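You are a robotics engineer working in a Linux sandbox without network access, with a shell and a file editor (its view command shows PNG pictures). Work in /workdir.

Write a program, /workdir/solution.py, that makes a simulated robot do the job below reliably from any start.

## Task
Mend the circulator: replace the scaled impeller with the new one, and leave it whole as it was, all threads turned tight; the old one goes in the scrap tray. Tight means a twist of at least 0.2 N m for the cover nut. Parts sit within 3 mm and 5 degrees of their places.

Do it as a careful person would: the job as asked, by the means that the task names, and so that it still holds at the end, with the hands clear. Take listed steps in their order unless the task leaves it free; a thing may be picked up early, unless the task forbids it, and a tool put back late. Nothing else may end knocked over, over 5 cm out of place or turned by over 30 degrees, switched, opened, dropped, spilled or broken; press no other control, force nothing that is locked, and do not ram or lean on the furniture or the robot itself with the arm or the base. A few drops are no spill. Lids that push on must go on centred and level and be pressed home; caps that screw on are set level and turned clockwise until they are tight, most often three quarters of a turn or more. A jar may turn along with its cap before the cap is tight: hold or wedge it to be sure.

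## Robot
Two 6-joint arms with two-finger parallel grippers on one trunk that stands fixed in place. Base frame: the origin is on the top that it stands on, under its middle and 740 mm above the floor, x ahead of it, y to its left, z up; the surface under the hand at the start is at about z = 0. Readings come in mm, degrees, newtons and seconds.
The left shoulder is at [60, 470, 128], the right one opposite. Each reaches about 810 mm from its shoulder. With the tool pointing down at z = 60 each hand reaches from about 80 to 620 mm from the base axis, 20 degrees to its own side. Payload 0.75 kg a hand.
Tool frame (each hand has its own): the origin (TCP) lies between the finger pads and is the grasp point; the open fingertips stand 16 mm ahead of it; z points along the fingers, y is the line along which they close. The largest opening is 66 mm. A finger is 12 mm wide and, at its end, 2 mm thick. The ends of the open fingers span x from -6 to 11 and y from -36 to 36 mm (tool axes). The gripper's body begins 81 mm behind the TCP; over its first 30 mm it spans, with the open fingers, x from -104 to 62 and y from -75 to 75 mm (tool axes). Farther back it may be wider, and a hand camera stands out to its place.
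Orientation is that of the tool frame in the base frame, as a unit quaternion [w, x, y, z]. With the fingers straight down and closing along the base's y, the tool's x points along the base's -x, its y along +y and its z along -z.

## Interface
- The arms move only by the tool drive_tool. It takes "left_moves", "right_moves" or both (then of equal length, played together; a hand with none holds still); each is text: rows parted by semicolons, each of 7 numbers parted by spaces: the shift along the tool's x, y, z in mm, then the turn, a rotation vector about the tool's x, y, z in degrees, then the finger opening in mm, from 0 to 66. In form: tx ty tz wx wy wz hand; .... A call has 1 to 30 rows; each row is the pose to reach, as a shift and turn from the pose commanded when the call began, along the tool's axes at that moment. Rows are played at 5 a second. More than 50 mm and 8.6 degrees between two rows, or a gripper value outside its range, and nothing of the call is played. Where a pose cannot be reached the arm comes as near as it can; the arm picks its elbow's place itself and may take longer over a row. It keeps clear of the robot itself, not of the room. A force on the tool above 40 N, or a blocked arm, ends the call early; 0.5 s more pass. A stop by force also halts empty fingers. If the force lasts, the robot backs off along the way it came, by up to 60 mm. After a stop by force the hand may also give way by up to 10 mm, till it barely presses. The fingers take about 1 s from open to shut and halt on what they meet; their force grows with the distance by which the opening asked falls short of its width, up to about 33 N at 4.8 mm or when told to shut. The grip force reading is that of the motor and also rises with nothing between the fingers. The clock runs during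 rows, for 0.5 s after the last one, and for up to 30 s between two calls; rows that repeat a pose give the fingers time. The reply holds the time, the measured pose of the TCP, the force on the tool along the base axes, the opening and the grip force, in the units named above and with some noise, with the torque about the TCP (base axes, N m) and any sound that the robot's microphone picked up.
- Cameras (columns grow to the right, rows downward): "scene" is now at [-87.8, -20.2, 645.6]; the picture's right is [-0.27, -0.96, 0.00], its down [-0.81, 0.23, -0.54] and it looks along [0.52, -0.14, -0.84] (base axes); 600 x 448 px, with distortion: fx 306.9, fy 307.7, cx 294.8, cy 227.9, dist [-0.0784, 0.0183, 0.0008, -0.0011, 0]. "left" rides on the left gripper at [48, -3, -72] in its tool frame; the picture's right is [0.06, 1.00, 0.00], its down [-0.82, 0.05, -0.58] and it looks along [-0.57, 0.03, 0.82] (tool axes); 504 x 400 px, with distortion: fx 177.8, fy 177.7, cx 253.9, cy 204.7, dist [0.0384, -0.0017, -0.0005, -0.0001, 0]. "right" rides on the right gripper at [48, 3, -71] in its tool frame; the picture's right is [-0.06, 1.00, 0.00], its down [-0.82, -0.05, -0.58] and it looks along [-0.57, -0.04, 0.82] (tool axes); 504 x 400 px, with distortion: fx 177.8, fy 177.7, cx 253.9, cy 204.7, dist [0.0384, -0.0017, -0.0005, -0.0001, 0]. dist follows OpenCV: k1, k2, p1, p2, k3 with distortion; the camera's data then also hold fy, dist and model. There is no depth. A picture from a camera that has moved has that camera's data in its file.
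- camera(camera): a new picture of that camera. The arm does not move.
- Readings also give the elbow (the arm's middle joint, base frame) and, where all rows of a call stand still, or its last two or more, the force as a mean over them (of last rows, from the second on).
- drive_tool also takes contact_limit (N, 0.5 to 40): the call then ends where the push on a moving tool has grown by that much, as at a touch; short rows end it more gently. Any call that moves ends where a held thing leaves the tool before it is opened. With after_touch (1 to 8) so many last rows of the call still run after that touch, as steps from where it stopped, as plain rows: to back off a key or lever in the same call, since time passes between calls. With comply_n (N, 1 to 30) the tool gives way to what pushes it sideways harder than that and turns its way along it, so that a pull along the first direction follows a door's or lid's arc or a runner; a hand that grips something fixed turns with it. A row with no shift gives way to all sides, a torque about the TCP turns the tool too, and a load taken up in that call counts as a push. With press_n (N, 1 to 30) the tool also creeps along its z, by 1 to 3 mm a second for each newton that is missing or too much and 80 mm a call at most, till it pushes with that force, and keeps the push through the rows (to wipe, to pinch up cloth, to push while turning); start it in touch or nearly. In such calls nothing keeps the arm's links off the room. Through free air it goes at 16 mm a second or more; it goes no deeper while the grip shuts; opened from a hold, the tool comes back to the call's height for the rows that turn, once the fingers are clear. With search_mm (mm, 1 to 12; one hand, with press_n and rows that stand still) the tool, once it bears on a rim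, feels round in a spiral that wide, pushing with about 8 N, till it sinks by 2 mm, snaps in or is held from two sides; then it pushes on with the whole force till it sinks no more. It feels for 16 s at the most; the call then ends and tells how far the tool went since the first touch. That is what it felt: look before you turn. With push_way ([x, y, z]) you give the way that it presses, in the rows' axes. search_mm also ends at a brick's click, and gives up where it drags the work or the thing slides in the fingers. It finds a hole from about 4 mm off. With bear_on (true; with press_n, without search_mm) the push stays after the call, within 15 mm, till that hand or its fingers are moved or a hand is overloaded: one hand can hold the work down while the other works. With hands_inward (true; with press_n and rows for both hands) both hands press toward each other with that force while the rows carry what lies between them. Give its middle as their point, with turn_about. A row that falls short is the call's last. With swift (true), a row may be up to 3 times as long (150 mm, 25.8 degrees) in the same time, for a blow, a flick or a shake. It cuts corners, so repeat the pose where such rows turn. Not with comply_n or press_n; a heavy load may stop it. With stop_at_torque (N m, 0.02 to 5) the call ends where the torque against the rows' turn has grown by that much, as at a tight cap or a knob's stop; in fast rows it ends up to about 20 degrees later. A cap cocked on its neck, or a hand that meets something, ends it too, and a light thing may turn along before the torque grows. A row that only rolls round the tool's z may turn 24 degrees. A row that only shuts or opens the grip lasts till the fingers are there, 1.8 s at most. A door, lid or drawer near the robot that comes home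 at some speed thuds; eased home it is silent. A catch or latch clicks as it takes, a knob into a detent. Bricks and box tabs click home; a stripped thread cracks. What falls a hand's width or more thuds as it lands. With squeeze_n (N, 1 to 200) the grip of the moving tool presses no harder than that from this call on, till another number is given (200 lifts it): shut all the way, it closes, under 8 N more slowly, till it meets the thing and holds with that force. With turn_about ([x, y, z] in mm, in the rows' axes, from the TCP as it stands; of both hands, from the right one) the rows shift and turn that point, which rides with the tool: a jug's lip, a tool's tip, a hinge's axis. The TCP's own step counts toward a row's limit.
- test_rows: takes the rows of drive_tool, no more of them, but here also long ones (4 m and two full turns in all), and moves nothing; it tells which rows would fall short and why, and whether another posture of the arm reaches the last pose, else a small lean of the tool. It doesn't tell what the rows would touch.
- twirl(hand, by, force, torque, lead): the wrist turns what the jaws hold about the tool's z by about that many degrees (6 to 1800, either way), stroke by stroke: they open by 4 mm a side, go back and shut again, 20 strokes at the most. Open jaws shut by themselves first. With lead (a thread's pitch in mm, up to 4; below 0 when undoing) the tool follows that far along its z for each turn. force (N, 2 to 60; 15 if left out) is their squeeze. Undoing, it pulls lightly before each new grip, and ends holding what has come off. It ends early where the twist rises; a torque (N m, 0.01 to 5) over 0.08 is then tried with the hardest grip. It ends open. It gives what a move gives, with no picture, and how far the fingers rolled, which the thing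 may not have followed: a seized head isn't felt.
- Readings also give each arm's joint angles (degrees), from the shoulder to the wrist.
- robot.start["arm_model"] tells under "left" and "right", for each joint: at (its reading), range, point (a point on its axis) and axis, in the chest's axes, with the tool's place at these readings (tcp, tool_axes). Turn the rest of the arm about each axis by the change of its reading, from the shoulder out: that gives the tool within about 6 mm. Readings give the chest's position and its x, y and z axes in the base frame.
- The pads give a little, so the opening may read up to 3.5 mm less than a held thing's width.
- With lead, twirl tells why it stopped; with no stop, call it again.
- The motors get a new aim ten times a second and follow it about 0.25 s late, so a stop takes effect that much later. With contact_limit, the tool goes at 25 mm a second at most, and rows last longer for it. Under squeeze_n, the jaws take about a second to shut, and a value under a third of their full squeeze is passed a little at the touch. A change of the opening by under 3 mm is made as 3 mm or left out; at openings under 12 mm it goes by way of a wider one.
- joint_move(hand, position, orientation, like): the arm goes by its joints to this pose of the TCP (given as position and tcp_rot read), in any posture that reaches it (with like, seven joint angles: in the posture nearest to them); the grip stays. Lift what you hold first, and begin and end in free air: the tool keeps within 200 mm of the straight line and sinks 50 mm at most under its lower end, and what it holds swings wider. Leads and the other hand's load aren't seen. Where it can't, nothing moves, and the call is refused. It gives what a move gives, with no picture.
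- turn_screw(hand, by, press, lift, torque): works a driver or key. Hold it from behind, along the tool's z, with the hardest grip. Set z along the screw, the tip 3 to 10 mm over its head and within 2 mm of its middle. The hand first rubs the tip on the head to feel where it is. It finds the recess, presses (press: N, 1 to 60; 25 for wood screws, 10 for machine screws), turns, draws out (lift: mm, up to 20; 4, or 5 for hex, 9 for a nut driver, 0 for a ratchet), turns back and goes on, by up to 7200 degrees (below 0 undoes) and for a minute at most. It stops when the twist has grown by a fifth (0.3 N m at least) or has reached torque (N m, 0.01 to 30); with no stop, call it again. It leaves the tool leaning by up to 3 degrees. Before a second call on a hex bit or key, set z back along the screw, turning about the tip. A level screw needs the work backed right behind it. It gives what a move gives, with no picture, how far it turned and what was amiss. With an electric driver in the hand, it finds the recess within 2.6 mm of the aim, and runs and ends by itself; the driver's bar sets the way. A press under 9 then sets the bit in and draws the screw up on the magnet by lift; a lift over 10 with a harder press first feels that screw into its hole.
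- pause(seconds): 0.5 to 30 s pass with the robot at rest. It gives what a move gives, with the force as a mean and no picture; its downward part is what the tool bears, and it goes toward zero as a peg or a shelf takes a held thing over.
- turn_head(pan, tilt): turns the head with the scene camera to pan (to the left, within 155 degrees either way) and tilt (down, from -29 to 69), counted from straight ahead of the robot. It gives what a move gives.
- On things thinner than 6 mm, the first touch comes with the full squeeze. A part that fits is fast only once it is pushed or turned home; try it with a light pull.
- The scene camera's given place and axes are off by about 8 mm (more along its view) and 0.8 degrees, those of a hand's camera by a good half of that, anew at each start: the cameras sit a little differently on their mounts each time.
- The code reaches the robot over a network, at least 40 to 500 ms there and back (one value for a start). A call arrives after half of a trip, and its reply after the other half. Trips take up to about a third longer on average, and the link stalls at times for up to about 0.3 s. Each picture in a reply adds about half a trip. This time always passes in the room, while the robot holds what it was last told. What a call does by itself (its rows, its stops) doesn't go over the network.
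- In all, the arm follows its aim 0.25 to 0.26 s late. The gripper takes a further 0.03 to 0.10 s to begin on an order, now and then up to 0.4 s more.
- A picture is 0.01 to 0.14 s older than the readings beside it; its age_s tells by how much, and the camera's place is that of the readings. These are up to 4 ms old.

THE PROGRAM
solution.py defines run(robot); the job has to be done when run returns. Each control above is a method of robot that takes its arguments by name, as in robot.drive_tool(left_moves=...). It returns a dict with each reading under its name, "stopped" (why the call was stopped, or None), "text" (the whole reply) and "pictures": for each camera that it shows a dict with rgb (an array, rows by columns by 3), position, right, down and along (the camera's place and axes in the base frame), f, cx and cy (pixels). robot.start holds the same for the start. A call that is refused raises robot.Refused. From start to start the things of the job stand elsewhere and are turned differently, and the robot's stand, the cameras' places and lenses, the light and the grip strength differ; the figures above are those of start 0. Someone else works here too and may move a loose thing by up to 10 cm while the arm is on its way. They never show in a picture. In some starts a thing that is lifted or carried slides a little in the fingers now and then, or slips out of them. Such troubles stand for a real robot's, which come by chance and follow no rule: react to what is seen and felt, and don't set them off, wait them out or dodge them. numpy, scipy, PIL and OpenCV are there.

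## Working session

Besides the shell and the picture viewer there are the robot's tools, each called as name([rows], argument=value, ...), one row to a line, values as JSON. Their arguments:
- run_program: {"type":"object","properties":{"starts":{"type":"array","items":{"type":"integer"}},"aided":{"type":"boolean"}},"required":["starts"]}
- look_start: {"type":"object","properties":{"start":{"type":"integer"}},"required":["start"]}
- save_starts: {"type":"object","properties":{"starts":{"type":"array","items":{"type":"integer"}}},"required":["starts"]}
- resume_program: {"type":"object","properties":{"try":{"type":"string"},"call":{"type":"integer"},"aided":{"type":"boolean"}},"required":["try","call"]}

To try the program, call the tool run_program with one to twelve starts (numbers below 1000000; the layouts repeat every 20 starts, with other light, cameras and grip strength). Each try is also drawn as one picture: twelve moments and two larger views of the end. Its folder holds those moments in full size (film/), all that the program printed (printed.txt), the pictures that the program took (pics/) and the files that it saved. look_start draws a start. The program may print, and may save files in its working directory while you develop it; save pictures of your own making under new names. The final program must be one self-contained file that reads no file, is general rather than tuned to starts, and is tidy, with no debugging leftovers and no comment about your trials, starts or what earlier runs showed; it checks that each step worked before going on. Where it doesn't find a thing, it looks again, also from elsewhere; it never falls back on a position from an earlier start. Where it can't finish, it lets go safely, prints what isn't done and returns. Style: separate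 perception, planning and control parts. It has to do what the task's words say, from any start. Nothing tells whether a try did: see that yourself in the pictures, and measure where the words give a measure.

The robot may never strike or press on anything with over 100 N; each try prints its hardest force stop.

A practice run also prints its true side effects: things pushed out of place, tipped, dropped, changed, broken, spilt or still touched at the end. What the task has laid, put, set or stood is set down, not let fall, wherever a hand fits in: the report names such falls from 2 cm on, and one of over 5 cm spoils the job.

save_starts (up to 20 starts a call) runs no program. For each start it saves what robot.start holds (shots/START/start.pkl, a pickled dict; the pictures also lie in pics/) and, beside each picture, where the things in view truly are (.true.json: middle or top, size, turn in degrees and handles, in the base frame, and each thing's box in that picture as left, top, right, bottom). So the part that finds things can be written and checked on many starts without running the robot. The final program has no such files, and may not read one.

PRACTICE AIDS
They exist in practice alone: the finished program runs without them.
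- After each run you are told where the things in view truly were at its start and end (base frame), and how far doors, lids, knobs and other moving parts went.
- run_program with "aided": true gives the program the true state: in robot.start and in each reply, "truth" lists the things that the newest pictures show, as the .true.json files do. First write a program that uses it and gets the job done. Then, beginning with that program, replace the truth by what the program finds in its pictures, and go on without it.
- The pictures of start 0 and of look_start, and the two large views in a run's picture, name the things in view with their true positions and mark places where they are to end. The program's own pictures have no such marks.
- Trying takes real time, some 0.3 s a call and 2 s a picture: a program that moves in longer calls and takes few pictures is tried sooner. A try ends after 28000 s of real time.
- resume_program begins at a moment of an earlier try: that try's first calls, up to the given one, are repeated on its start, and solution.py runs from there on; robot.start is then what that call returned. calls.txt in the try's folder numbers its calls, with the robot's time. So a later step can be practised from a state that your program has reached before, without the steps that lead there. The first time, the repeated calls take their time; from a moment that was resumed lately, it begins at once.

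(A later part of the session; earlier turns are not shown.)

run_program(starts=[1,2,3,4,5,6,7,8,9,11,12,13], aided=true)

```text
start 1: the program ran to its end; ended at 822 s after 542 calls; force stops 0; side effects: none; picture: runs/011_start1/film.png
truly, at the start (base frame, mm): new impeller middle [194.0, -38.0, 13.0], turned 85.0 degrees; pump cover middle [270.0, 100.0, 124.0], turned -90.0 degrees; cover nut middle [270.0, 156.0, 122.0], turned -90.0 degrees; cover nut middle [270.0, 44.0, 122.0], turned -90.0 degrees; scaled impeller middle [270.0, 100.0, 105.0], turned -90.0 degrees; scrap tray top [370.0, -150.0, 4.0], turned -90.0 degrees; leaflet middle [514.0, 253.0, 133.0], turned -106.0 degrees; scrap tray middle [370.0, -150.0, 15.0], turned -90.0 degrees
truly, at the end (base frame, mm): new impeller middle [270.0, 100.0, 105.0], turned 79.0 degrees; pump cover middle [270.0, 101.0, 124.0], turned -89.0 degrees; cover nut middle [270.0, 156.0, 122.0], turned -46.0 degrees; cover nut middle [270.0, 44.0, 122.0], turned 10.0 degrees; scaled impeller middle [364.0, -150.0, 17.0], turned -78.0 degrees; scrap tray top [370.0, -150.0, 4.0], turned -90.0 degrees; leaflet middle [514.0, 253.0, 133.0], turned -106.0 degrees
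315 Trying again: the cover is not seen standing under the fingers.

start 2: the program ran to its end; ended at 994 s after 545 calls; force stops 0; side effects: none; picture: runs/011_start2/film.png
truly, at the start (base frame, mm): new impeller middle [246.0, -48.0, 13.0], turned -39.0 degrees; pump cover middle [120.0, -50.0, 124.0], turned -90.0 degrees; cover nut middle [120.0, 6.0, 122.0], turned -90.0 degrees; cover nut middle [120.0, -106.0, 122.0], turned -90.0 degrees; scaled impeller middle [120.0, -50.0, 105.0], turned -90.0 degrees; scrap tray top [220.0, -300.0, 4.0], turned -90.0 degrees; scrap tray middle [220.0, -300.0, 15.0], turned -90.0 degrees; leaflet middle [380.0, 229.0, 133.0], turned -98.0 degrees
truly, at the end (base frame, mm): new impeller middle [120.0, -50.0, 105.0], turned -22.0 degrees; pump cover middle [120.0, -50.0, 124.0], turned -90.0 degrees; cover nut middle [120.0, 6.0, 122.0], turned -125.0 degrees; cover nut middle [120.0, -106.0, 122.0], turned -157.0 degrees; scaled impeller middle [222.0, -300.0, 17.0], turned -91.0 degrees; scrap tray top [220.0, -300.0, 4.0], turned -90.0 degrees; scrap tray middle [220.0, -300.0, 15.0], turned -90.0 degrees; leaflet middle [380.0, 229.0, 133.0], turned -98.0 degrees

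start 3: the program ran to its end; ended at 234 s after 145 calls; force stops 1, the hardest at 53 N; side effects: none; picture: runs/011_start3/film.png
truly, at the start (base frame, mm): new impeller middle [272.0, 188.0, 13.0], turned -5.0 degrees; pump cover middle [220.0, 50.0, 124.0], turned -90.0 degrees; cover nut middle [220.0, 106.0, 122.0], turned -90.0 degrees; cover nut middle [220.0, -6.0, 122.0], turned -90.0 degrees; scaled impeller middle [220.0, 50.0, 105.0], turned -90.0 degrees; scrap tray top [165.0, -194.0, 4.0], turned 148.0 degrees; leaflet middle [454.0, 248.0, 133.0], turned -82.0 degrees; scrap tray middle [165.0, -194.0, 15.0], turned 148.0 degrees
truly, at the end (base frame, mm): new impeller middle [272.0, 188.0, 13.0], turned -5.0 degrees; pump cover middle [220.0, 50.0, 124.0], turned -90.0 degrees; cover nut middle [157.0, 183.0, 8.0], turned 72.0 degrees; cover nut middle [220.0, -6.0, 122.0], turned -90.0 degrees; scaled impeller middle [220.0, 50.0, 105.0], turned -90.0 degrees; scrap tray top [165.0, -194.0, 4.0], turned 148.0 degrees; leaflet middle [454.0, 248.0, 133.0], turned -82.0 degrees; scrap tray middle [165.0, -194.0, 15.0], turned 148.0 degrees
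13 Trying again: the left arm was stopped: stopped in row 15 (left hand): the arm was blocked (hand on the other arm); the commanded pose is now the measured one.
90 Trying again: the left arm was stopped: stopped in row 27 (left hand): the arm was blocked (hand on the other arm); the commanded pose is now the measured one.
140 Trying again: the fingers did not close on the cover nut.
146 Not done: the left arm was stopped: stopped in row 5 (left hand): the force on the tool passed its limit at 53 N (the readings are from after the stop); the commanded pose is now the measured one.

start 4: the program ran to its end; ended at 478 s after 297 calls; force stops 2, the hardest at 58 N; side effects: mend nut is still touched; picture: runs/011_start4/film.png
truly, at the start (base frame, mm): new impeller middle [116.0, -159.0, 13.0], turned -154.0 degrees; pump cover middle [270.0, 100.0, 124.0], turned -90.0 degrees; cover nut middle [270.0, 156.0, 122.0], turned -90.0 degrees; cover nut middle [270.0, 44.0, 122.0], turned -90.0 degrees; scaled impeller middle [270.0, 100.0, 105.0], turned -90.0 degrees; scrap tray top [338.0, -56.0, 4.0], turned -88.0 degrees; scrap tray middle [338.0, -56.0, 15.0], turned -88.0 degrees; leaflet middle [559.0, 289.0, 133.0], turned -90.0 degrees
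truly, at the end (base frame, mm): new impeller middle [116.0, -159.0, 13.0], turned -154.0 degrees; pump cover middle [270.0, 100.0, 124.0], turned -90.0 degrees; cover nut middle [267.0, 253.0, 8.0], turned 31.0 degrees; cover nut middle [341.0, 353.0, 9.0], turned -4.0 degrees; scaled impeller middle [270.0, 100.0, 105.0], turned -90.0 degrees; scrap tray top [338.0, -56.0, 4.0], turned -88.0 degrees; leaflet middle [559.0, 289.0, 133.0], turned -90.0 degrees; scrap tray middle [338.0, -56.0, 15.0], turned -88.0 degrees
208 Trying again: something lies where the cover nut was to be set down.
254 Trying again: something lies where the cover nut was to be set down.
256 Trying again: no free way for the arm.
297 Trying again: the left arm was stopped: stopped in row 8 (left hand): the force on the tool passed its limit at 58 N (the readings are from after the stop); the commanded pose is now the measured one.
298 Not done: the left arm was stopped: stopped in row 8 (left hand): the force on the tool passed its limit at 52 N (the readings are from after the stop); the commanded pose is now the measured one.

start 5: the program ran to its end; ended at 774 s after 458 calls; force stops 0; side effects: none; picture: runs/011_start5/film.png
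truly, at the start (base frame, mm): new impeller middle [199.0, -112.0, 13.0], turned 88.0 degrees; pump cover middle [220.0, 0.0, 124.0], turned -90.0 degrees; cover nut middle [220.0, 56.0, 122.0], turned -90.0 degrees; cover nut middle [220.0, -56.0, 122.0], turned -90.0 degrees; scaled impeller middle [220.0, 0.0, 105.0], turned -90.0 degrees; scrap tray top [176.0, -245.0, 4.0], turned -158.0 degrees; scrap tray middle [176.0, -245.0, 15.0], turned -158.0 degrees; leaflet middle [490.0, 116.0, 133.0], turned -106.0 degrees
truly, at the end (base frame, mm): new impeller middle [220.0, 0.0, 105.0], turned 169.0 degrees; pump cover middle [220.0, -1.0, 124.0], turned -90.0 degrees; cover nut middle [220.0, 56.0, 122.0], turned -46.0 degrees; cover nut middle [220.0, -56.0, 122.0], turned -177.0 degrees; scaled impeller middle [175.0, -244.0, 17.0], turned -161.0 degrees; scrap tray top [176.0, -245.0, 4.0], turned -158.0 degrees; scrap tray middle [176.0, -245.0, 15.0], turned -158.0 degrees

start 6: the program ran to its end; ended at 817 s after 502 calls; force stops 0; side effects: none; picture: runs/011_start6/film.png
truly, at the start (base frame, mm): new impeller middle [109.0, -136.0, 13.0], turned -122.0 degrees; pump cover middle [220.0, 0.0, 124.0], turned -90.0 degrees; cover nut middle [220.0, 56.0, 122.0], turned -90.0 degrees; cover nut middle [220.0, -56.0, 122.0], turned -90.0 degrees; scaled impeller middle [220.0, 0.0, 105.0], turned -90.0 degrees; scrap tray top [320.0, -250.0, 4.0], turned -90.0 degrees; scrap tray middle [320.0, -250.0, 15.0], turned -90.0 degrees; leaflet middle [461.0, 102.0, 133.0], turned -103.0 degrees
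truly, at the end (base frame, mm): new impeller middle [220.0, 0.0, 105.0], turned -117.0 degrees; pump cover middle [220.0, 0.0, 124.0], turned -90.0 degrees; cover nut middle [220.0, 56.0, 122.0], turned -38.0 degrees; cover nut middle [220.0, -56.0, 122.0], turned 179.0 degrees; scaled impeller middle [320.0, -249.0, 17.0], turned -91.0 degrees; scrap tray top [320.0, -250.0, 4.0], turned -90.0 degrees; scrap tray middle [320.0, -250.0, 15.0], turned -90.0 degrees

start 7: the program ran to its end; ended at 915 s after 620 calls; force stops 1, the hardest at 40 N; side effects: none; picture: runs/011_start7/film.png
truly, at the start (base frame, mm): new impeller middle [166.0, -135.0, 13.0], turned 27.0 degrees; pump cover middle [120.0, 0.0, 124.0], turned -90.0 degrees; cover nut middle [120.0, 56.0, 122.0], turned -90.0 degrees; cover nut middle [120.0, -56.0, 122.0], turned -90.0 degrees; scaled impeller middle [120.0, 0.0, 105.0], turned -90.0 degrees; scrap tray top [58.0, -270.0, 4.0], turned 99.0 degrees; leaflet middle [335.0, 264.0, 133.0], turned -81.0 degrees; scrap tray middle [58.0, -270.0, 15.0], turned 99.0 degrees
truly, at the end (base frame, mm): new impeller middle [120.0, 0.0, 105.0], turned 91.0 degrees; pump cover middle [120.0, 0.0, 124.0], turned -119.0 degrees; cover nut middle [120.0, 56.0, 122.0], turned -77.0 degrees; cover nut middle [120.0, -56.0, 122.0], turned -27.0 degrees; scaled impeller middle [58.0, -270.0, 17.0], turned -84.0 degrees; scrap tray top [58.0, -270.0, 4.0], turned 99.0 degrees; leaflet middle [335.0, 264.0, 133.0], turned -81.0 degrees; scrap tray middle [58.0, -270.0, 15.0], turned 99.0 degrees
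290 Trying again: the new impeller is not seen standing under the fingers.
354 Trying again: the left arm was stopped: stopped in row 14 (left hand): the force on the tool passed its limit at 40 N (the readings are from after the stop); the commanded pose is now the measured one.

start 8: the program ran to its end; ended at 903 s after 522 calls; force stops 0; side effects: none; picture: runs/011_start8/film.png
truly, at the start (base frame, mm): new impeller middle [157.0, 0.0, 13.0], turned -151.0 degrees; pump cover middle [320.0, 50.0, 124.0], turned -90.0 degrees; cover nut middle [320.0, 106.0, 122.0], turned -90.0 degrees; cover nut middle [320.0, -6.0, 122.0], turned -90.0 degrees; scaled impeller middle [320.0, 50.0, 105.0], turned -90.0 degrees; scrap tray top [345.0, -159.0, 4.0], turned 7.0 degrees; scrap tray middle [345.0, -159.0, 15.0], turned 7.0 degrees; leaflet middle [533.0, 208.0, 133.0], turned -82.0 degrees
truly, at the end (base frame, mm): new impeller middle [320.0, 50.0, 105.0], turned -90.0 degrees; pump cover middle [320.0, 51.0, 124.0], turned -90.0 degrees; cover nut middle [320.0, 106.0, 122.0], turned 12.0 degrees; cover nut middle [320.0, -6.0, 122.0], turned -105.0 degrees; scaled impeller middle [346.0, -156.0, 17.0], turned -154.0 degrees; scrap tray top [347.0, -157.0, 4.0], turned 7.0 degrees; scrap tray middle [347.0, -157.0, 15.0], turned 7.0 degrees; leaflet middle [533.0, 208.0, 133.0], turned -82.0 degrees
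421 Trying again: the cover nut is not seen standing under the fingers.

start 9: the program ran to its end; ended at 949 s after 573 calls; force stops 0; side effects: none; picture: runs/011_start9/film.png
truly, at the start (base frame, mm): new impeller middle [77.0, -145.0, 13.0], turned 11.0 degrees; pump cover middle [270.0, 100.0, 124.0], turned -90.0 degrees; cover nut middle [270.0, 156.0, 122.0], turned -90.0 degrees; cover nut middle [270.0, 44.0, 122.0], turned -90.0 degrees; scaled impeller middle [270.0, 100.0, 105.0], turned -90.0 degrees; scrap tray top [370.0, -150.0, 4.0], turned -90.0 degrees; scrap tray middle [370.0, -150.0, 15.0], turned -90.0 degrees; leaflet middle [535.0, 317.0, 133.0], turned -99.0 degrees
truly, at the end (base frame, mm): new impeller middle [270.0, 100.0, 105.0], turned -159.0 degrees; pump cover middle [270.0, 100.0, 124.0], turned -90.0 degrees; cover nut middle [270.0, 156.0, 122.0], turned -57.0 degrees; cover nut middle [270.0, 44.0, 122.0], turned -48.0 degrees; scaled impeller middle [369.0, -144.0, 17.0], turned -105.0 degrees; scrap tray top [370.0, -150.0, 4.0], turned -90.0 degrees; leaflet middle [535.0, 317.0, 133.0], turned -99.0 degrees
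292 Trying again: the new impeller is not seen standing under the fingers.

start 11: the program ran to its end; ended at 875 s after 513 calls; force stops 0; side effects: none; picture: runs/011_start11/film.png
truly, at the start (base frame, mm): new impeller middle [132.0, -79.0, 13.0], turned -151.0 degrees; pump cover middle [320.0, 50.0, 124.0], turned -90.0 degrees; cover nut middle [320.0, 106.0, 122.0], turned -90.0 degrees; cover nut middle [320.0, -6.0, 122.0], turned -90.0 degrees; scaled impeller middle [320.0, 50.0, 105.0], turned -90.0 degrees; scrap tray top [420.0, -200.0, 4.0], turned -90.0 degrees; scrap tray middle [420.0, -200.0, 15.0], turned -90.0 degrees; leaflet middle [582.0, 189.0, 133.0], turned -79.0 degrees
truly, at the end (base frame, mm): new impeller middle [320.0, 50.0, 105.0], turned -155.0 degrees; pump cover middle [321.0, 50.0, 124.0], turned -90.0 degrees; cover nut middle [320.0, 106.0, 122.0], turned -57.0 degrees; cover nut middle [320.0, -6.0, 122.0], turned -173.0 degrees; scaled impeller middle [423.0, -201.0, 17.0], turned -91.0 degrees; scrap tray top [420.0, -200.0, 4.0], turned -90.0 degrees; scrap tray middle [420.0, -200.0, 15.0], turned -90.0 degrees

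start 12: the program ran to its end; ended at 1029 s after 554 calls; force stops 0; side effects: none; picture: runs/011_start12/film.png
truly, at the start (base frame, mm): new impeller middle [147.0, -162.0, 13.0], turned 53.0 degrees; pump cover middle [320.0, 50.0, 124.0], turned -90.0 degrees; cover nut middle [320.0, 106.0, 122.0], turned -90.0 degrees; cover nut middle [320.0, -6.0, 122.0], turned -90.0 degrees; scaled impeller middle [320.0, 50.0, 105.0], turned -90.0 degrees; scrap tray top [390.0, -86.0, 4.0], turned 3.0 degrees; scrap tray middle [390.0, -86.0, 15.0], turned 3.0 degrees; leaflet middle [564.0, 219.0, 133.0], turned -92.0 degrees
truly, at the end (base frame, mm): new impeller middle [320.0, 50.0, 105.0], turned 56.0 degrees; pump cover middle [320.0, 50.0, 124.0], turned -90.0 degrees; cover nut middle [320.0, 106.0, 122.0], turned -58.0 degrees; cover nut middle [320.0, -6.0, 122.0], turned -65.0 degrees; scaled impeller middle [390.0, -85.0, 17.0], turned 169.0 degrees; scrap tray top [390.0, -86.0, 4.0], turned 3.0 degrees

start 13: the program ran to its end; ended at 777 s after 489 calls; force stops 0; side effects: none; picture: runs/011_start13/film.png
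truly, at the start (base frame, mm): new impeller middle [221.0, -217.0, 13.0], turned 2.0 degrees; pump cover middle [120.0, -100.0, 124.0], turned -90.0 degrees; cover nut middle [120.0, -44.0, 122.0], turned -90.0 degrees; cover nut middle [120.0, -156.0, 122.0], turned -90.0 degrees; scaled impeller middle [120.0, -100.0, 105.0], turned -90.0 degrees; scrap tray top [220.0, -350.0, 4.0], turned -90.0 degrees; scrap tray middle [220.0, -350.0, 15.0], turned -90.0 degrees
truly, at the end (base frame, mm): new impeller middle [120.0, -100.0, 105.0], turned 55.0 degrees; pump cover middle [120.0, -100.0, 124.0], turned -90.0 degrees; cover nut middle [120.0, -44.0, 122.0], turned -104.0 degrees; cover nut middle [120.0, -156.0, 122.0], turned 162.0 degrees; scaled impeller middle [221.0, -349.0, 17.0], turned -88.0 degrees; scrap tray top [220.0, -349.0, 4.0], turned -90.0 degrees; scrap tray middle [220.0, -349.0, 15.0], turned -90.0 degrees
```

```bash
cd /workdir; cut -c1-200 runs/011_start3/trace.txt; echo ======; awk '/stage cover\[.*pump/{f=1} f' runs/011_start7/trace.txt | grep -v "^stroke\|^twist" | head -60 | cut -c1-190
```

```text
      find_mount -1 0.87 n126 d[ 4.9  1.8 -9.7] [-0.  -0.1  0.2]
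      find_mount 3 0.92 n134 d[ 4.9  1.7 -9.7] [ 0.  -0.2  0.1]
      find_mount 3 0.83 n120 d[-5.   1.   3.8] [-0.2 -0.1  0.2]
  ! 4 6.3 ['right hand out of reach, approached as far as the arm can: row 1 (row 1: joint 5 at its end (1 is at the shoulder); short by 26.0 mm and 1.0 degrees)']
      find_mount 6 0.85 n123 d[-5.   1.   3.7] [-0.3 -0.1  0.2]
[7 t7] survey 
   8  spot . None 0.8 -> [ 163. -195.    0.]@150 
   8  spot . new impeller 0.8 -> [274. 189.   0.]@-0 
   9  travel left [221.  50.] 200.0 -> None at [220.6  52.5 199.9] 1 w66.0 F[-3.0, 11.2, -4.2]
      fit_pump 10 0.89 n470 d[-0.5  9.5 -1.2] [ 1.4  2.  -0.2]
   10  spot . None 0.8 -> [ 163. -186.    0.]@150 
   10  spot . new impeller[274. 189.   0.] 0.8 -> [277. 198.   0.]@-0 
[11 t17] stage cover nut[224. 114. 114.] table
[11 t17]  unscrew left cover nut[224. 114. 114.]
   10   sweep_for left cover nut[224. 114. 114.] -> (-210.3,79.7) at [220.6  52.5 201.2] 1 w66.0 F[-3.0, 11.2, -4.2]
  ! 12 26.1 ['stopped in row 15 (left hand): the arm was blocked (hand on the other arm); the commanded pose is now the measured one']
  TROUBLE 13   travel left [224. 114.] 160.0 -210.3 the left arm was stopped: stopped in row 15 (left hand): the arm was blocked (hand on the other arm); the commanded pose is now the measured one
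Trying again: the left arm was stopped: stopped in row 15 (left hand): the arm was blocked (hand on the other arm); the commanded pose is now the measured one.
[13 t26] recover 
   18  slide [276.7 111.4 218.8]@-89 10 10 -> True at [278.8 112.1 218.6] -89 w59.0 F[4.3, 3.7, -7.6]
[19 t34] stage cover nut[224. 114. 114.] table
[19 t34]  unscrew left cover nut[224. 114. 114.]
   18   sweep_for left cover nut[224. 114. 114.] -> (-210.3,79.7) at [278.8 112.1 218.6] -89 w59.0 F[4.3, 3.7, -7.6]
   20   travel left [224. 114.] 160.0 -210.3 -> None at [226.9 111.1 160. ] -209 w43.0 F[3.3, -7.5, 3.0]
      fit_pump 21 0.80 n308 d[-1.1 -1.1  1. ] [-0.3  0.6  0.3]
   27   slide [223.7 113.9 135. ]@150 8 -> True at [224.3 114.2 135.1] -210 w43.0 F[0.1, -0.7, 3.3]
   69   slide [223.5 112.8 147.4]@79 4 -> True at [223.1 112.9 147.8] 79 w24.1 F[0.1, -1.2, -5.2]
   70   slide [223.1 112.9 155.4]@79 6 10 -> True at [223.6 112.7 154.4] 79 w24.1 F[1.1, -1.1, -4.6]
   71  spot . None 0.8 -> [ 163. -186.    0.]@150 
   71  spot . new impeller[277. 198.   0.] 0.8 -> [271. 198.   0.]@-0 
[72 t138]  set_down left [160. 195.] 0 table
   72   travel left [160. 195.] 45 90.0 -> None at [164.8 189.7  49.6] 90 w24.1 F[1.3, -0.8, 3.1]
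      fit_held 73 0.79 n67 d[ 0.1 -0.1  0.2] [ 0.1 -0.   0. ] hold [-1.1 -0.1 21.2] [-0.3  0.4  0. ]
   82   slide [160.1 193.8   7.2]@90 -> False at [161.5 190.8  21.4] 90 w24.1 F[-3.3, 4.5, 6.8]
   86   slide [161.3 190.8  46.2]@90 10 10 -> True at [160.7 190.   45.8] 91 w42.2 F[-0.5, 1.5, -4.5]
      fit_standing 87 0.83 n108 d[-0.4  0.1  0.1] [ 0.1 -0.   0. ]
[88 t158] stage cover nut[223.   2. 114.] table
[88 t158]  unscrew left cover nut[223.   2. 114.]
   87   sweep_for left cover nut[223.   2. 114.] -> (-215.8,74.2) at [160.7 190.   45.8] 91 w42.2 F[-0.5, 1.5, -4.5]
  ! 89 166.0 ['stopped in row 27 (left hand): the arm was blocked (hand on the other arm); the commanded pose is now the measured one']
  TROUBLE 90   travel left [223.   2.] 160.0 -215.8 the left arm was stopped: stopped in row 27 (left hand): the arm was blocked (hand on the other arm); the commanded pose is now the measured one
Trying again: the left arm was stopped: stopped in row 27 (left hand): the arm was blocked (hand on the other arm); the commanded pose is now the measured one.
[90 t166] recover 
   97  slide [264.2 106.9 215.8]@-91 10 10 -> True at [267.4 106.9 226.4] -90 w58.1 F[4.5, -0.6, -10.5]
[98 t176] stage cover nut[223.   2. 114.] table
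[98 t176]  unscrew left cover nut[223.   2. 114.]
   97   sweep_for left cover nut[223.   2. 114.] -> (-215.8,74.2) at [267.4 106.9 226.4] -90 w58.1 F[4.5, -0.6, -10.5]
  ! 99 180.3 ['left hand out of reach, approached as far as the arm can: row 10 (row 10: the arm would meet the other arm; short by 10.0 mm and 9.0 degrees)']
   99   travel left [223.   2.] 160.0 -215.8 -> None at [289.9  76.8 198.4] -147 w42.2 F[10.5, 12.4, -2.1]
      fit_pump 100 0.90 n290 d[-0.3  1.7  0.5] [-0.3  0.2 -0.3]
  ! 101 181.5 ['left hand out of reach, approached as far as the arm can: row 1 (row 1: the arm would meet the other arm; short by 10.0 mm and 6.0 degrees)']
  ! 102 182.6 ['left hand out of reach, approached as far as the arm can: row 1 (row 1: the arm would meet the other arm; short by 6.0 mm and 4.0 degrees)']
  ! 104 189.0 ['left hand out of reach, approached as far as the arm can: row 13 (row 13: joint 6 at its end (1 is at the shoulder); short by 8.0 mm and 0.0 degrees)']
  ! 105 190.1 ['left hand out of reach, approached as far as the arm can: row 2 (row 2: joint 6 at its end (1 is at the shoulder); short by 12.0 mm and 0.0 degrees)']
  ! 106 191.0 ['left hand out of reach, approached as far as the arm can: row 1 (row 1: joint 6 at its end (1 is at the shoulder); short by 6.0 mm and 0.0 degrees)']
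  ! 107 191.8 ['left hand out of reach, approached as far as the arm can: row 1 (row 1: joint 6 at its end (1 is at the shoulder); short by 6.0 mm and 0.0 degrees)']
  ! 108 192.9 ['left hand out of reach, approached as far as the arm can: row 2 (row 2: joint 6 at its end (1 is at the shoulder); short by 11.0 mm and 1.0 degrees)']
  ! 109 193.8 ['left hand out of reach, approached as far as the arm can: row 1 (row 1: joint 6 at its end (1 is at the shoulder); short by 6.0 mm and 0.0 degrees)']
  ! 110 194.7 ['left hand out of reach, approached as far as the arm can: row 1 (row 1: joint 6 at its end (1 is at the shoulder); short by 6.0 mm and 0.0 degrees)']
  ! 111 195.6 ['left hand out of reach, approached as far as the arm can: row 1 (row 1: joint 6 at its end (1 is at the shoulder); short by 6.0 mm and 0.0 degrees)']
  ! 113 197.6 ['left hand out of reach, approached as far as the arm can: row 2 (row 2: joint 6 at its end (1 is at the shoulder); short by 12.0 mm and 1.0 degrees)']
  ! 115 199.3 ['left hand out of reach, approached as far as the arm can: row 1 (row 1: joint 6 at its end (1 is at the shoulder); short by 6.0 mm and 0.0 degrees)']
  ! 117 201.4 ['left hand out of reach, approached as far as the arm can: row 2 (row 2: joint 6 at its end (1 is at the shoulder); short by 11.0 mm and 1.0 degrees)']
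  ! 119 203.6 ['left hand out of reach, approached as far as the arm can: row 1 (row 1: joint 6 at its end (1 is at the shoulder); short by 12.0 mm and 1.0 degrees)']
  ! 120 204.5 ['left hand out of reach, approached as far as the arm can: row 1 (row 1: joint 6 at its end (1 is at the shoulder); short by 6.0 mm and 0.0 degrees)']
  ! 121 205.5 ['left hand out of reach, approached as far as the arm can: row 2 (row 2: joint 6 at its end (1 is at the shoulder); short by 12.0 mm and 1.0 degrees)']
  ! 122 206.6 ['left hand out of reach, approached as far as the arm can: row 2 (row 2: joint 6 at its end (1 is at the shoulder); short by 12.0 mm and 1.0 degrees)']
  ! 123 207.5 ['left hand out of reach, approached as far as the arm can: row 1 (row 1: joint 6 at its end (1 is at the shoulder); short by 6.0 mm and 0.0 degrees)']
  ! 124 208.6 ['left hand out of reach, approached as far as the arm can: row 2 (row 2: joint 6 at its end (1 is at the shoulder); short by 12.0 mm and 1.0 degrees)']
   124   slide [223.2   1.9 135. ]@144 8 -> True at [280.  337.2 133.8] 148 w42.2 F[5.9, -5.0, 1.1]
  ! 125 209.7 ['left hand out of reach, approached as far as the arm can: row 2 (row 2: joint 6 at its end (1 is at the shoulder); short by 11.0 mm and 1.0 degrees)']
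  ! 126 210.8 ['left hand out of reach, approached as far as the arm can: row 2 (row 2: joint 6 at its end (1 is at the shoulder); short by 10.0 mm and 1.0 degrees)']
  ! 127 211.9 ['left hand out of reach, approached as far as the arm can: row 2 (row 2: joint 6 at its end (1 is at the shoulder); short by 11.0 mm and 1.0 degrees)']
  ! 128 212.9 ['left hand out of reach, approached as far as the arm can: row 2 (row 2: joint 6 at its end (1 is at the shoulder); short by 12.0 mm and 1.0 degrees)']
  ! 129 214.0 ['left hand out of reach, approached as far as the arm can: row 2 (row 2: joint 6 at its end (1 is at the shoulder); short by 10.0 mm and 1.0 degrees)']
  ! 130 215.1 ['left hand out of reach, approached as far as the arm can: row 2 (row 2: joint 6 at its end (1 is at the shoulder); short by 10.0 mm and 1.0 degrees)']
  ! 131 216.0 ['left hand out of reach, approached as far as the arm can: row 1 (row 1: joint 6 at its end (1 is at the shoulder); short by 2.0 mm and 22.0 degrees)']
  ! 132 217.1 ['left hand out of reach, approached as far as the arm can: row 2 (row 2: joint 6 at its end (1 is at the shoulder); short by 11.0 mm and 1.0 degrees)']
  ! 133 218.2 ['left hand out of reach, approached as far as the arm can: row 2 (row 2: joint 6 at its end (1 is at the shoulder); short by 10.0 mm and 1.0 degrees)']
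  ! 134 219.3 ['left hand out of reach, approached as far as the arm can: row 2 (row 2: joint 6 at its end (1 is at the shoulder); short by 12.0 mm and 1.0 degrees)']
  ! 135 220.4 ['left hand out of reach, approached as far as the arm can: row 2 (row 2: joint 6 at its end (1 is at the shoulder); short by 10.0 mm and 0.0 degrees)']
  ! 136 221.4 ['left hand out of reach, approached as far as the arm can: row 2 (row 2: joint 6 at its end (1 is at the shoulder); short by 11.0 mm and 1.0 degrees)']
  ! 137 222.5 ['left hand out of reach, approached as far as the arm can: row 2 (row 2: joint 6 at its end (1 is at the shoulder); short by 11.0 mm and 0.0 degrees)']
  TROUBLE 140  unscrew left cover nut[223.   2. 114.] the fingers did not close on the cover nut
Trying again: the fingers did not close on the cover nut.
[140 t225] recover 
  ! 142 229.5 ['left hand out of reach, approached as far as the arm can: row 4 (row 4: joint 6 at its end (1 is at the shoulder); short by 6.0 mm and 2.0 degrees)']
  ! 143 230.4 ['left hand out of reach, approached as far as the arm can: row 1 (row 1: joint 6 at its end (1 is at the shoulder); short by 9.0 mm and 2.0 degrees)']
  ! 144 232.7 ['left hand out of reach, approached as far as the arm can: row 8 (row 8: joint 6 at its end (1 is at the shoulder); short by 8.0 mm and 3.0 degrees)']
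  ! 145 234.3 ['stopped in row 5 (left hand): the force on the tool passed its limit at 53 N (the readings are from after the stop); the commanded pose is now the measured one']
  TROUBLE 146  slide [248.7 410.9 100.1]@151 10 10 the left arm was stopped: stopped in row 5 (left hand): the force on the tool passed its limit at 53 N (the readings are from after the stop); the co
Not done: the left arm was stopped: stopped in row 5 (left hand): the force on the tool passed its limit at 53 N (the readings are from after the stop); the commanded pose is now the measured one.
======
[336 t491] stage cover[129. 224.   1.] pump
[336 t491]  take_from_table left cover[129. 224.   1.]
   337    travel right [ 250. -442.] 330 0 -> None at [ 247.4 -440.8  328.7] 0 w33.0 F[-4.6, 1.5, -6.4]
   338   travel left [149. 224.] 200.0 -> None at [149.7 226.2 200.1] -0 w44.0 F[0.4, 0.1, 2.2]
   339   spot . cover[129. 224.   1.] 0.7 -> [125.5 220.7   0. ]@40 
   340   travel left [126. 221.] 73 -1.5 -> None at [131.1 221.9  75.1] -1 w44.0 F[1.4, -1.6, 4.0]
      fit_standing 341 0.86 n254 d[4.8 0.2 1.1] [-0.3  0.3 -4. ]
   348   slide [129.  223.9  30.1]@-1 8 -> True at [127.9 224.3  28.9] -2 w44.0 F[0.2, 0.4, 3.1]
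   352   slide [130.  223.3  45. ]@-1 8 10 -> True at [130.4 223.   45.5] -1 w25.8 F[-1.1, 2.7, -4.8]
[353 t513]  insert left
  ! 353 517.2 ['stopped in row 14 (left hand): the force on the tool passed its limit at 40 N (the readings are from after the stop); the commanded pose is now the measured one']
  TROUBLE 354   travel left [126.  10.] 176.0 -37.6 the left arm was stopped: stopped in row 14 (left hand): the force on the tool passed its limit at 40 N (the readings are from after the s
Trying again: the left arm was stopped: stopped in row 14 (left hand): the force on the tool passed its limit at 40 N (the readings are from after the stop); the commanded pose is now the me
[354 t517] recover 
   357  slide [156.1  95.7 190.1]@-24 10 10 -> True at [154.3  94.4 189.2] -24 w25.8 F[-0.1, 0.7, -6.8]
[358 t522] stage cover[129. 224.   1.] pump
[358 t522]  insert left
   358   travel left [126.  10.] 176.0 -37.6 -> None at [123.7  15.3 177.1] -38 w25.8 F[-2.2, 13.1, -5.6]
      fit_held 359 0.51 n113 d[-3.4  3.8 -3.8] [3.4 0.6 1.2] hold [ 6.2  1.  33.7] [ 3.1  2.  38.4]
      fit_pump 359 0.80 n366 d[ 0.3 -0.1  0.3] [-0.1 -0.  -0. ]
      fit_held 362 0.48 n106 d[ 0.1 -0.2 -0.3] [-0.2 -0.1 -0.3] hold [ 6.   0.9 33.9] [ 3.   1.8 38.2]
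      fit_pump 362 0.78 n380 d[-0.2 -0.1 -0.5] [-0.1  0.1  0. ]
   380   slide [130.2   7.6 132.2]@-39 3.5 -> False at [132.2   6.8 136.4] -39 w25.5 F[1.0, -5.1, 8.0]
   385  slide [131.7   7.  172. ]@-39 10 10 -> True at [131.7   7.2 171.9] -39 w43.7 F[0.8, 0.5, -5.1]
[386 t552]  check_seated left cover[126.  10. 106.]
      fit_pump 386 0.91 n487 d[-0.1  0.4 -0.3] [ 0.1  0.  -0. ]
      fit_standing 386 0.72 n217 d[-0.3  0.2 -0.4] [ 0.1  0.  -1.2]
      fit_standing 386 0.70 n211 d[-0.4  0.4 -5.9] [ 0.1  0.  -1.2]
[387 t552] stage cover nut[ 52. 132.   0.] pump
[387 t552]  take_from_table left cover nut[ 52. 132.   0.]
   388   travel left [ 72. 132.] 200.0 -> None at [ 70.2 133.6 200. ] 1 w43.7 F[2.0, -10.6, 2.7]
   389   spot . cover nut[ 52. 132.   0.] 0.7 -> [ 52. 135.   0.]@180 
   391   travel left [ 52. 135.] 53 -256.4 -> None at [ 50.1 136.   59.8] -257 w43.7 F[0.2, -1.6, 3.6]
      fit_standing 392 0.84 n108 d[-2.2  0.6  1.6] [ 0.2 -0.  -0. ]
   398   slide [ 54.2 134.4  22.6]@104 8 -> True at [ 54.7 134.8  21.1] -256 w43.7 F[-0.8, 1.1, 3.4]
   401   slide [ 54.7 135.2  34.6]@104 8 10 -> True at [ 55.3 134.8  34.8] -256 w24.4 F[0.1, 2.2, -4.3]
[402 t574]  insert left
   403   travel left [127.  66.] 168.0 -0.6 -> None at [123.1  72.9 168.8] -1 w24.1 F[-1.1, 10.9, -3.7]
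      fit_held 404 0.86 n74 d[-0.1  1.  -3.5] [ 0.3  0.1 -0. ] hold [ 2.   0.1 22.5] [ 0.8  0.8 76.4]
      fit_pump 404 0.81 n344 d[-0.9 -0.6  0.7] [-0.  -0.1  0.3]
      fit_held 408 0.88 n76 d[ 0.  -0.3 -0.8] [0.2 0.  0. ] hold [ 1.7  0.1 23.3] [ 1.   1.  76.4]
      fit_pump 408 0.83 n354 d[ 0.8  0.3 -0.4] [ 0.1 -0.1  0.2]
   420   slide [127.9  66.1 135.3]@-1 3.5 -> False at [127.9  66.5 143.9] -1 w24.1 F[0.4, 1.2, 3.3]
[422 t600]  screw_on left cover nut[127.  66. 120.]
   421   sweep_for left cover nut[127.  66. 120.] -> (-120.6,84.4) at [127.5  67.1 143.8] -1 w42.3 F[-0.2, 2.2, 0.7]
   483  slide [127.5  65.9 160. ]@82 10 10 -> True at [128.2  66.6 160. ] 82 w42.3 F[-0.6, -0.3, -5.6]
[484 t708]  check_seated left cover nut[127.  66. 114.]
      fit_pump 484 0.78 n231 d[-0.5 -0.3  0.7] [-0.1  0.3  0. ]
      fit_standing 484 0.81 n105 d[ 0.2  0.2 -0. ] [-0.1  0.1 -0. ]
      fit_standing 484 0.81 n105 d[ 0.2 -0.  -5.3] [-0.1  0.1 -0. ]
[485 t708] stage cover nut[  19. -114.    0.] pump
[485 t708]  take_from_table right cover nut[  19. -114.    0.]
   486    travel left [250. 442.] 330 0 -> None at [241.5 443.  325.1] 1 w42.3 F[-4.7, -1.6, -7.7]
   487   travel right [  39. -114.] 200.0 -> None at [  39.1 -116.1  196.7] -32 w42.0 F[1.6, -7.9, -2.8]
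   488   spot . cover nut[  19. -114.    0.] 0.7 -> [  25. -120.    0.]@-0 
   489   travel right [  25. -120.] 53 -54.3 -> None at [  29.5 -117.8   54.3] -54 w42.0 F[1.6, 1.3, 3.7]
      fit_standing 490 0.88 n115 d[-0.4  0.4 -0.6] [0.1 0.  0. ]
   496   slide [  24.6 -119.6   20.4]@-54 8 -> True at [  24.6 -119.9   20.2] -54 w42.0 F[-1.2, 0.1, 2.8]
   499   slide [  24.6 -120.    34. ]@-54 8 10 -> True at [  23.7 -119.4   34.3] -54 w24.9 F[-0.6, 2.4, -5.6]
[500 t728]  insert right
```

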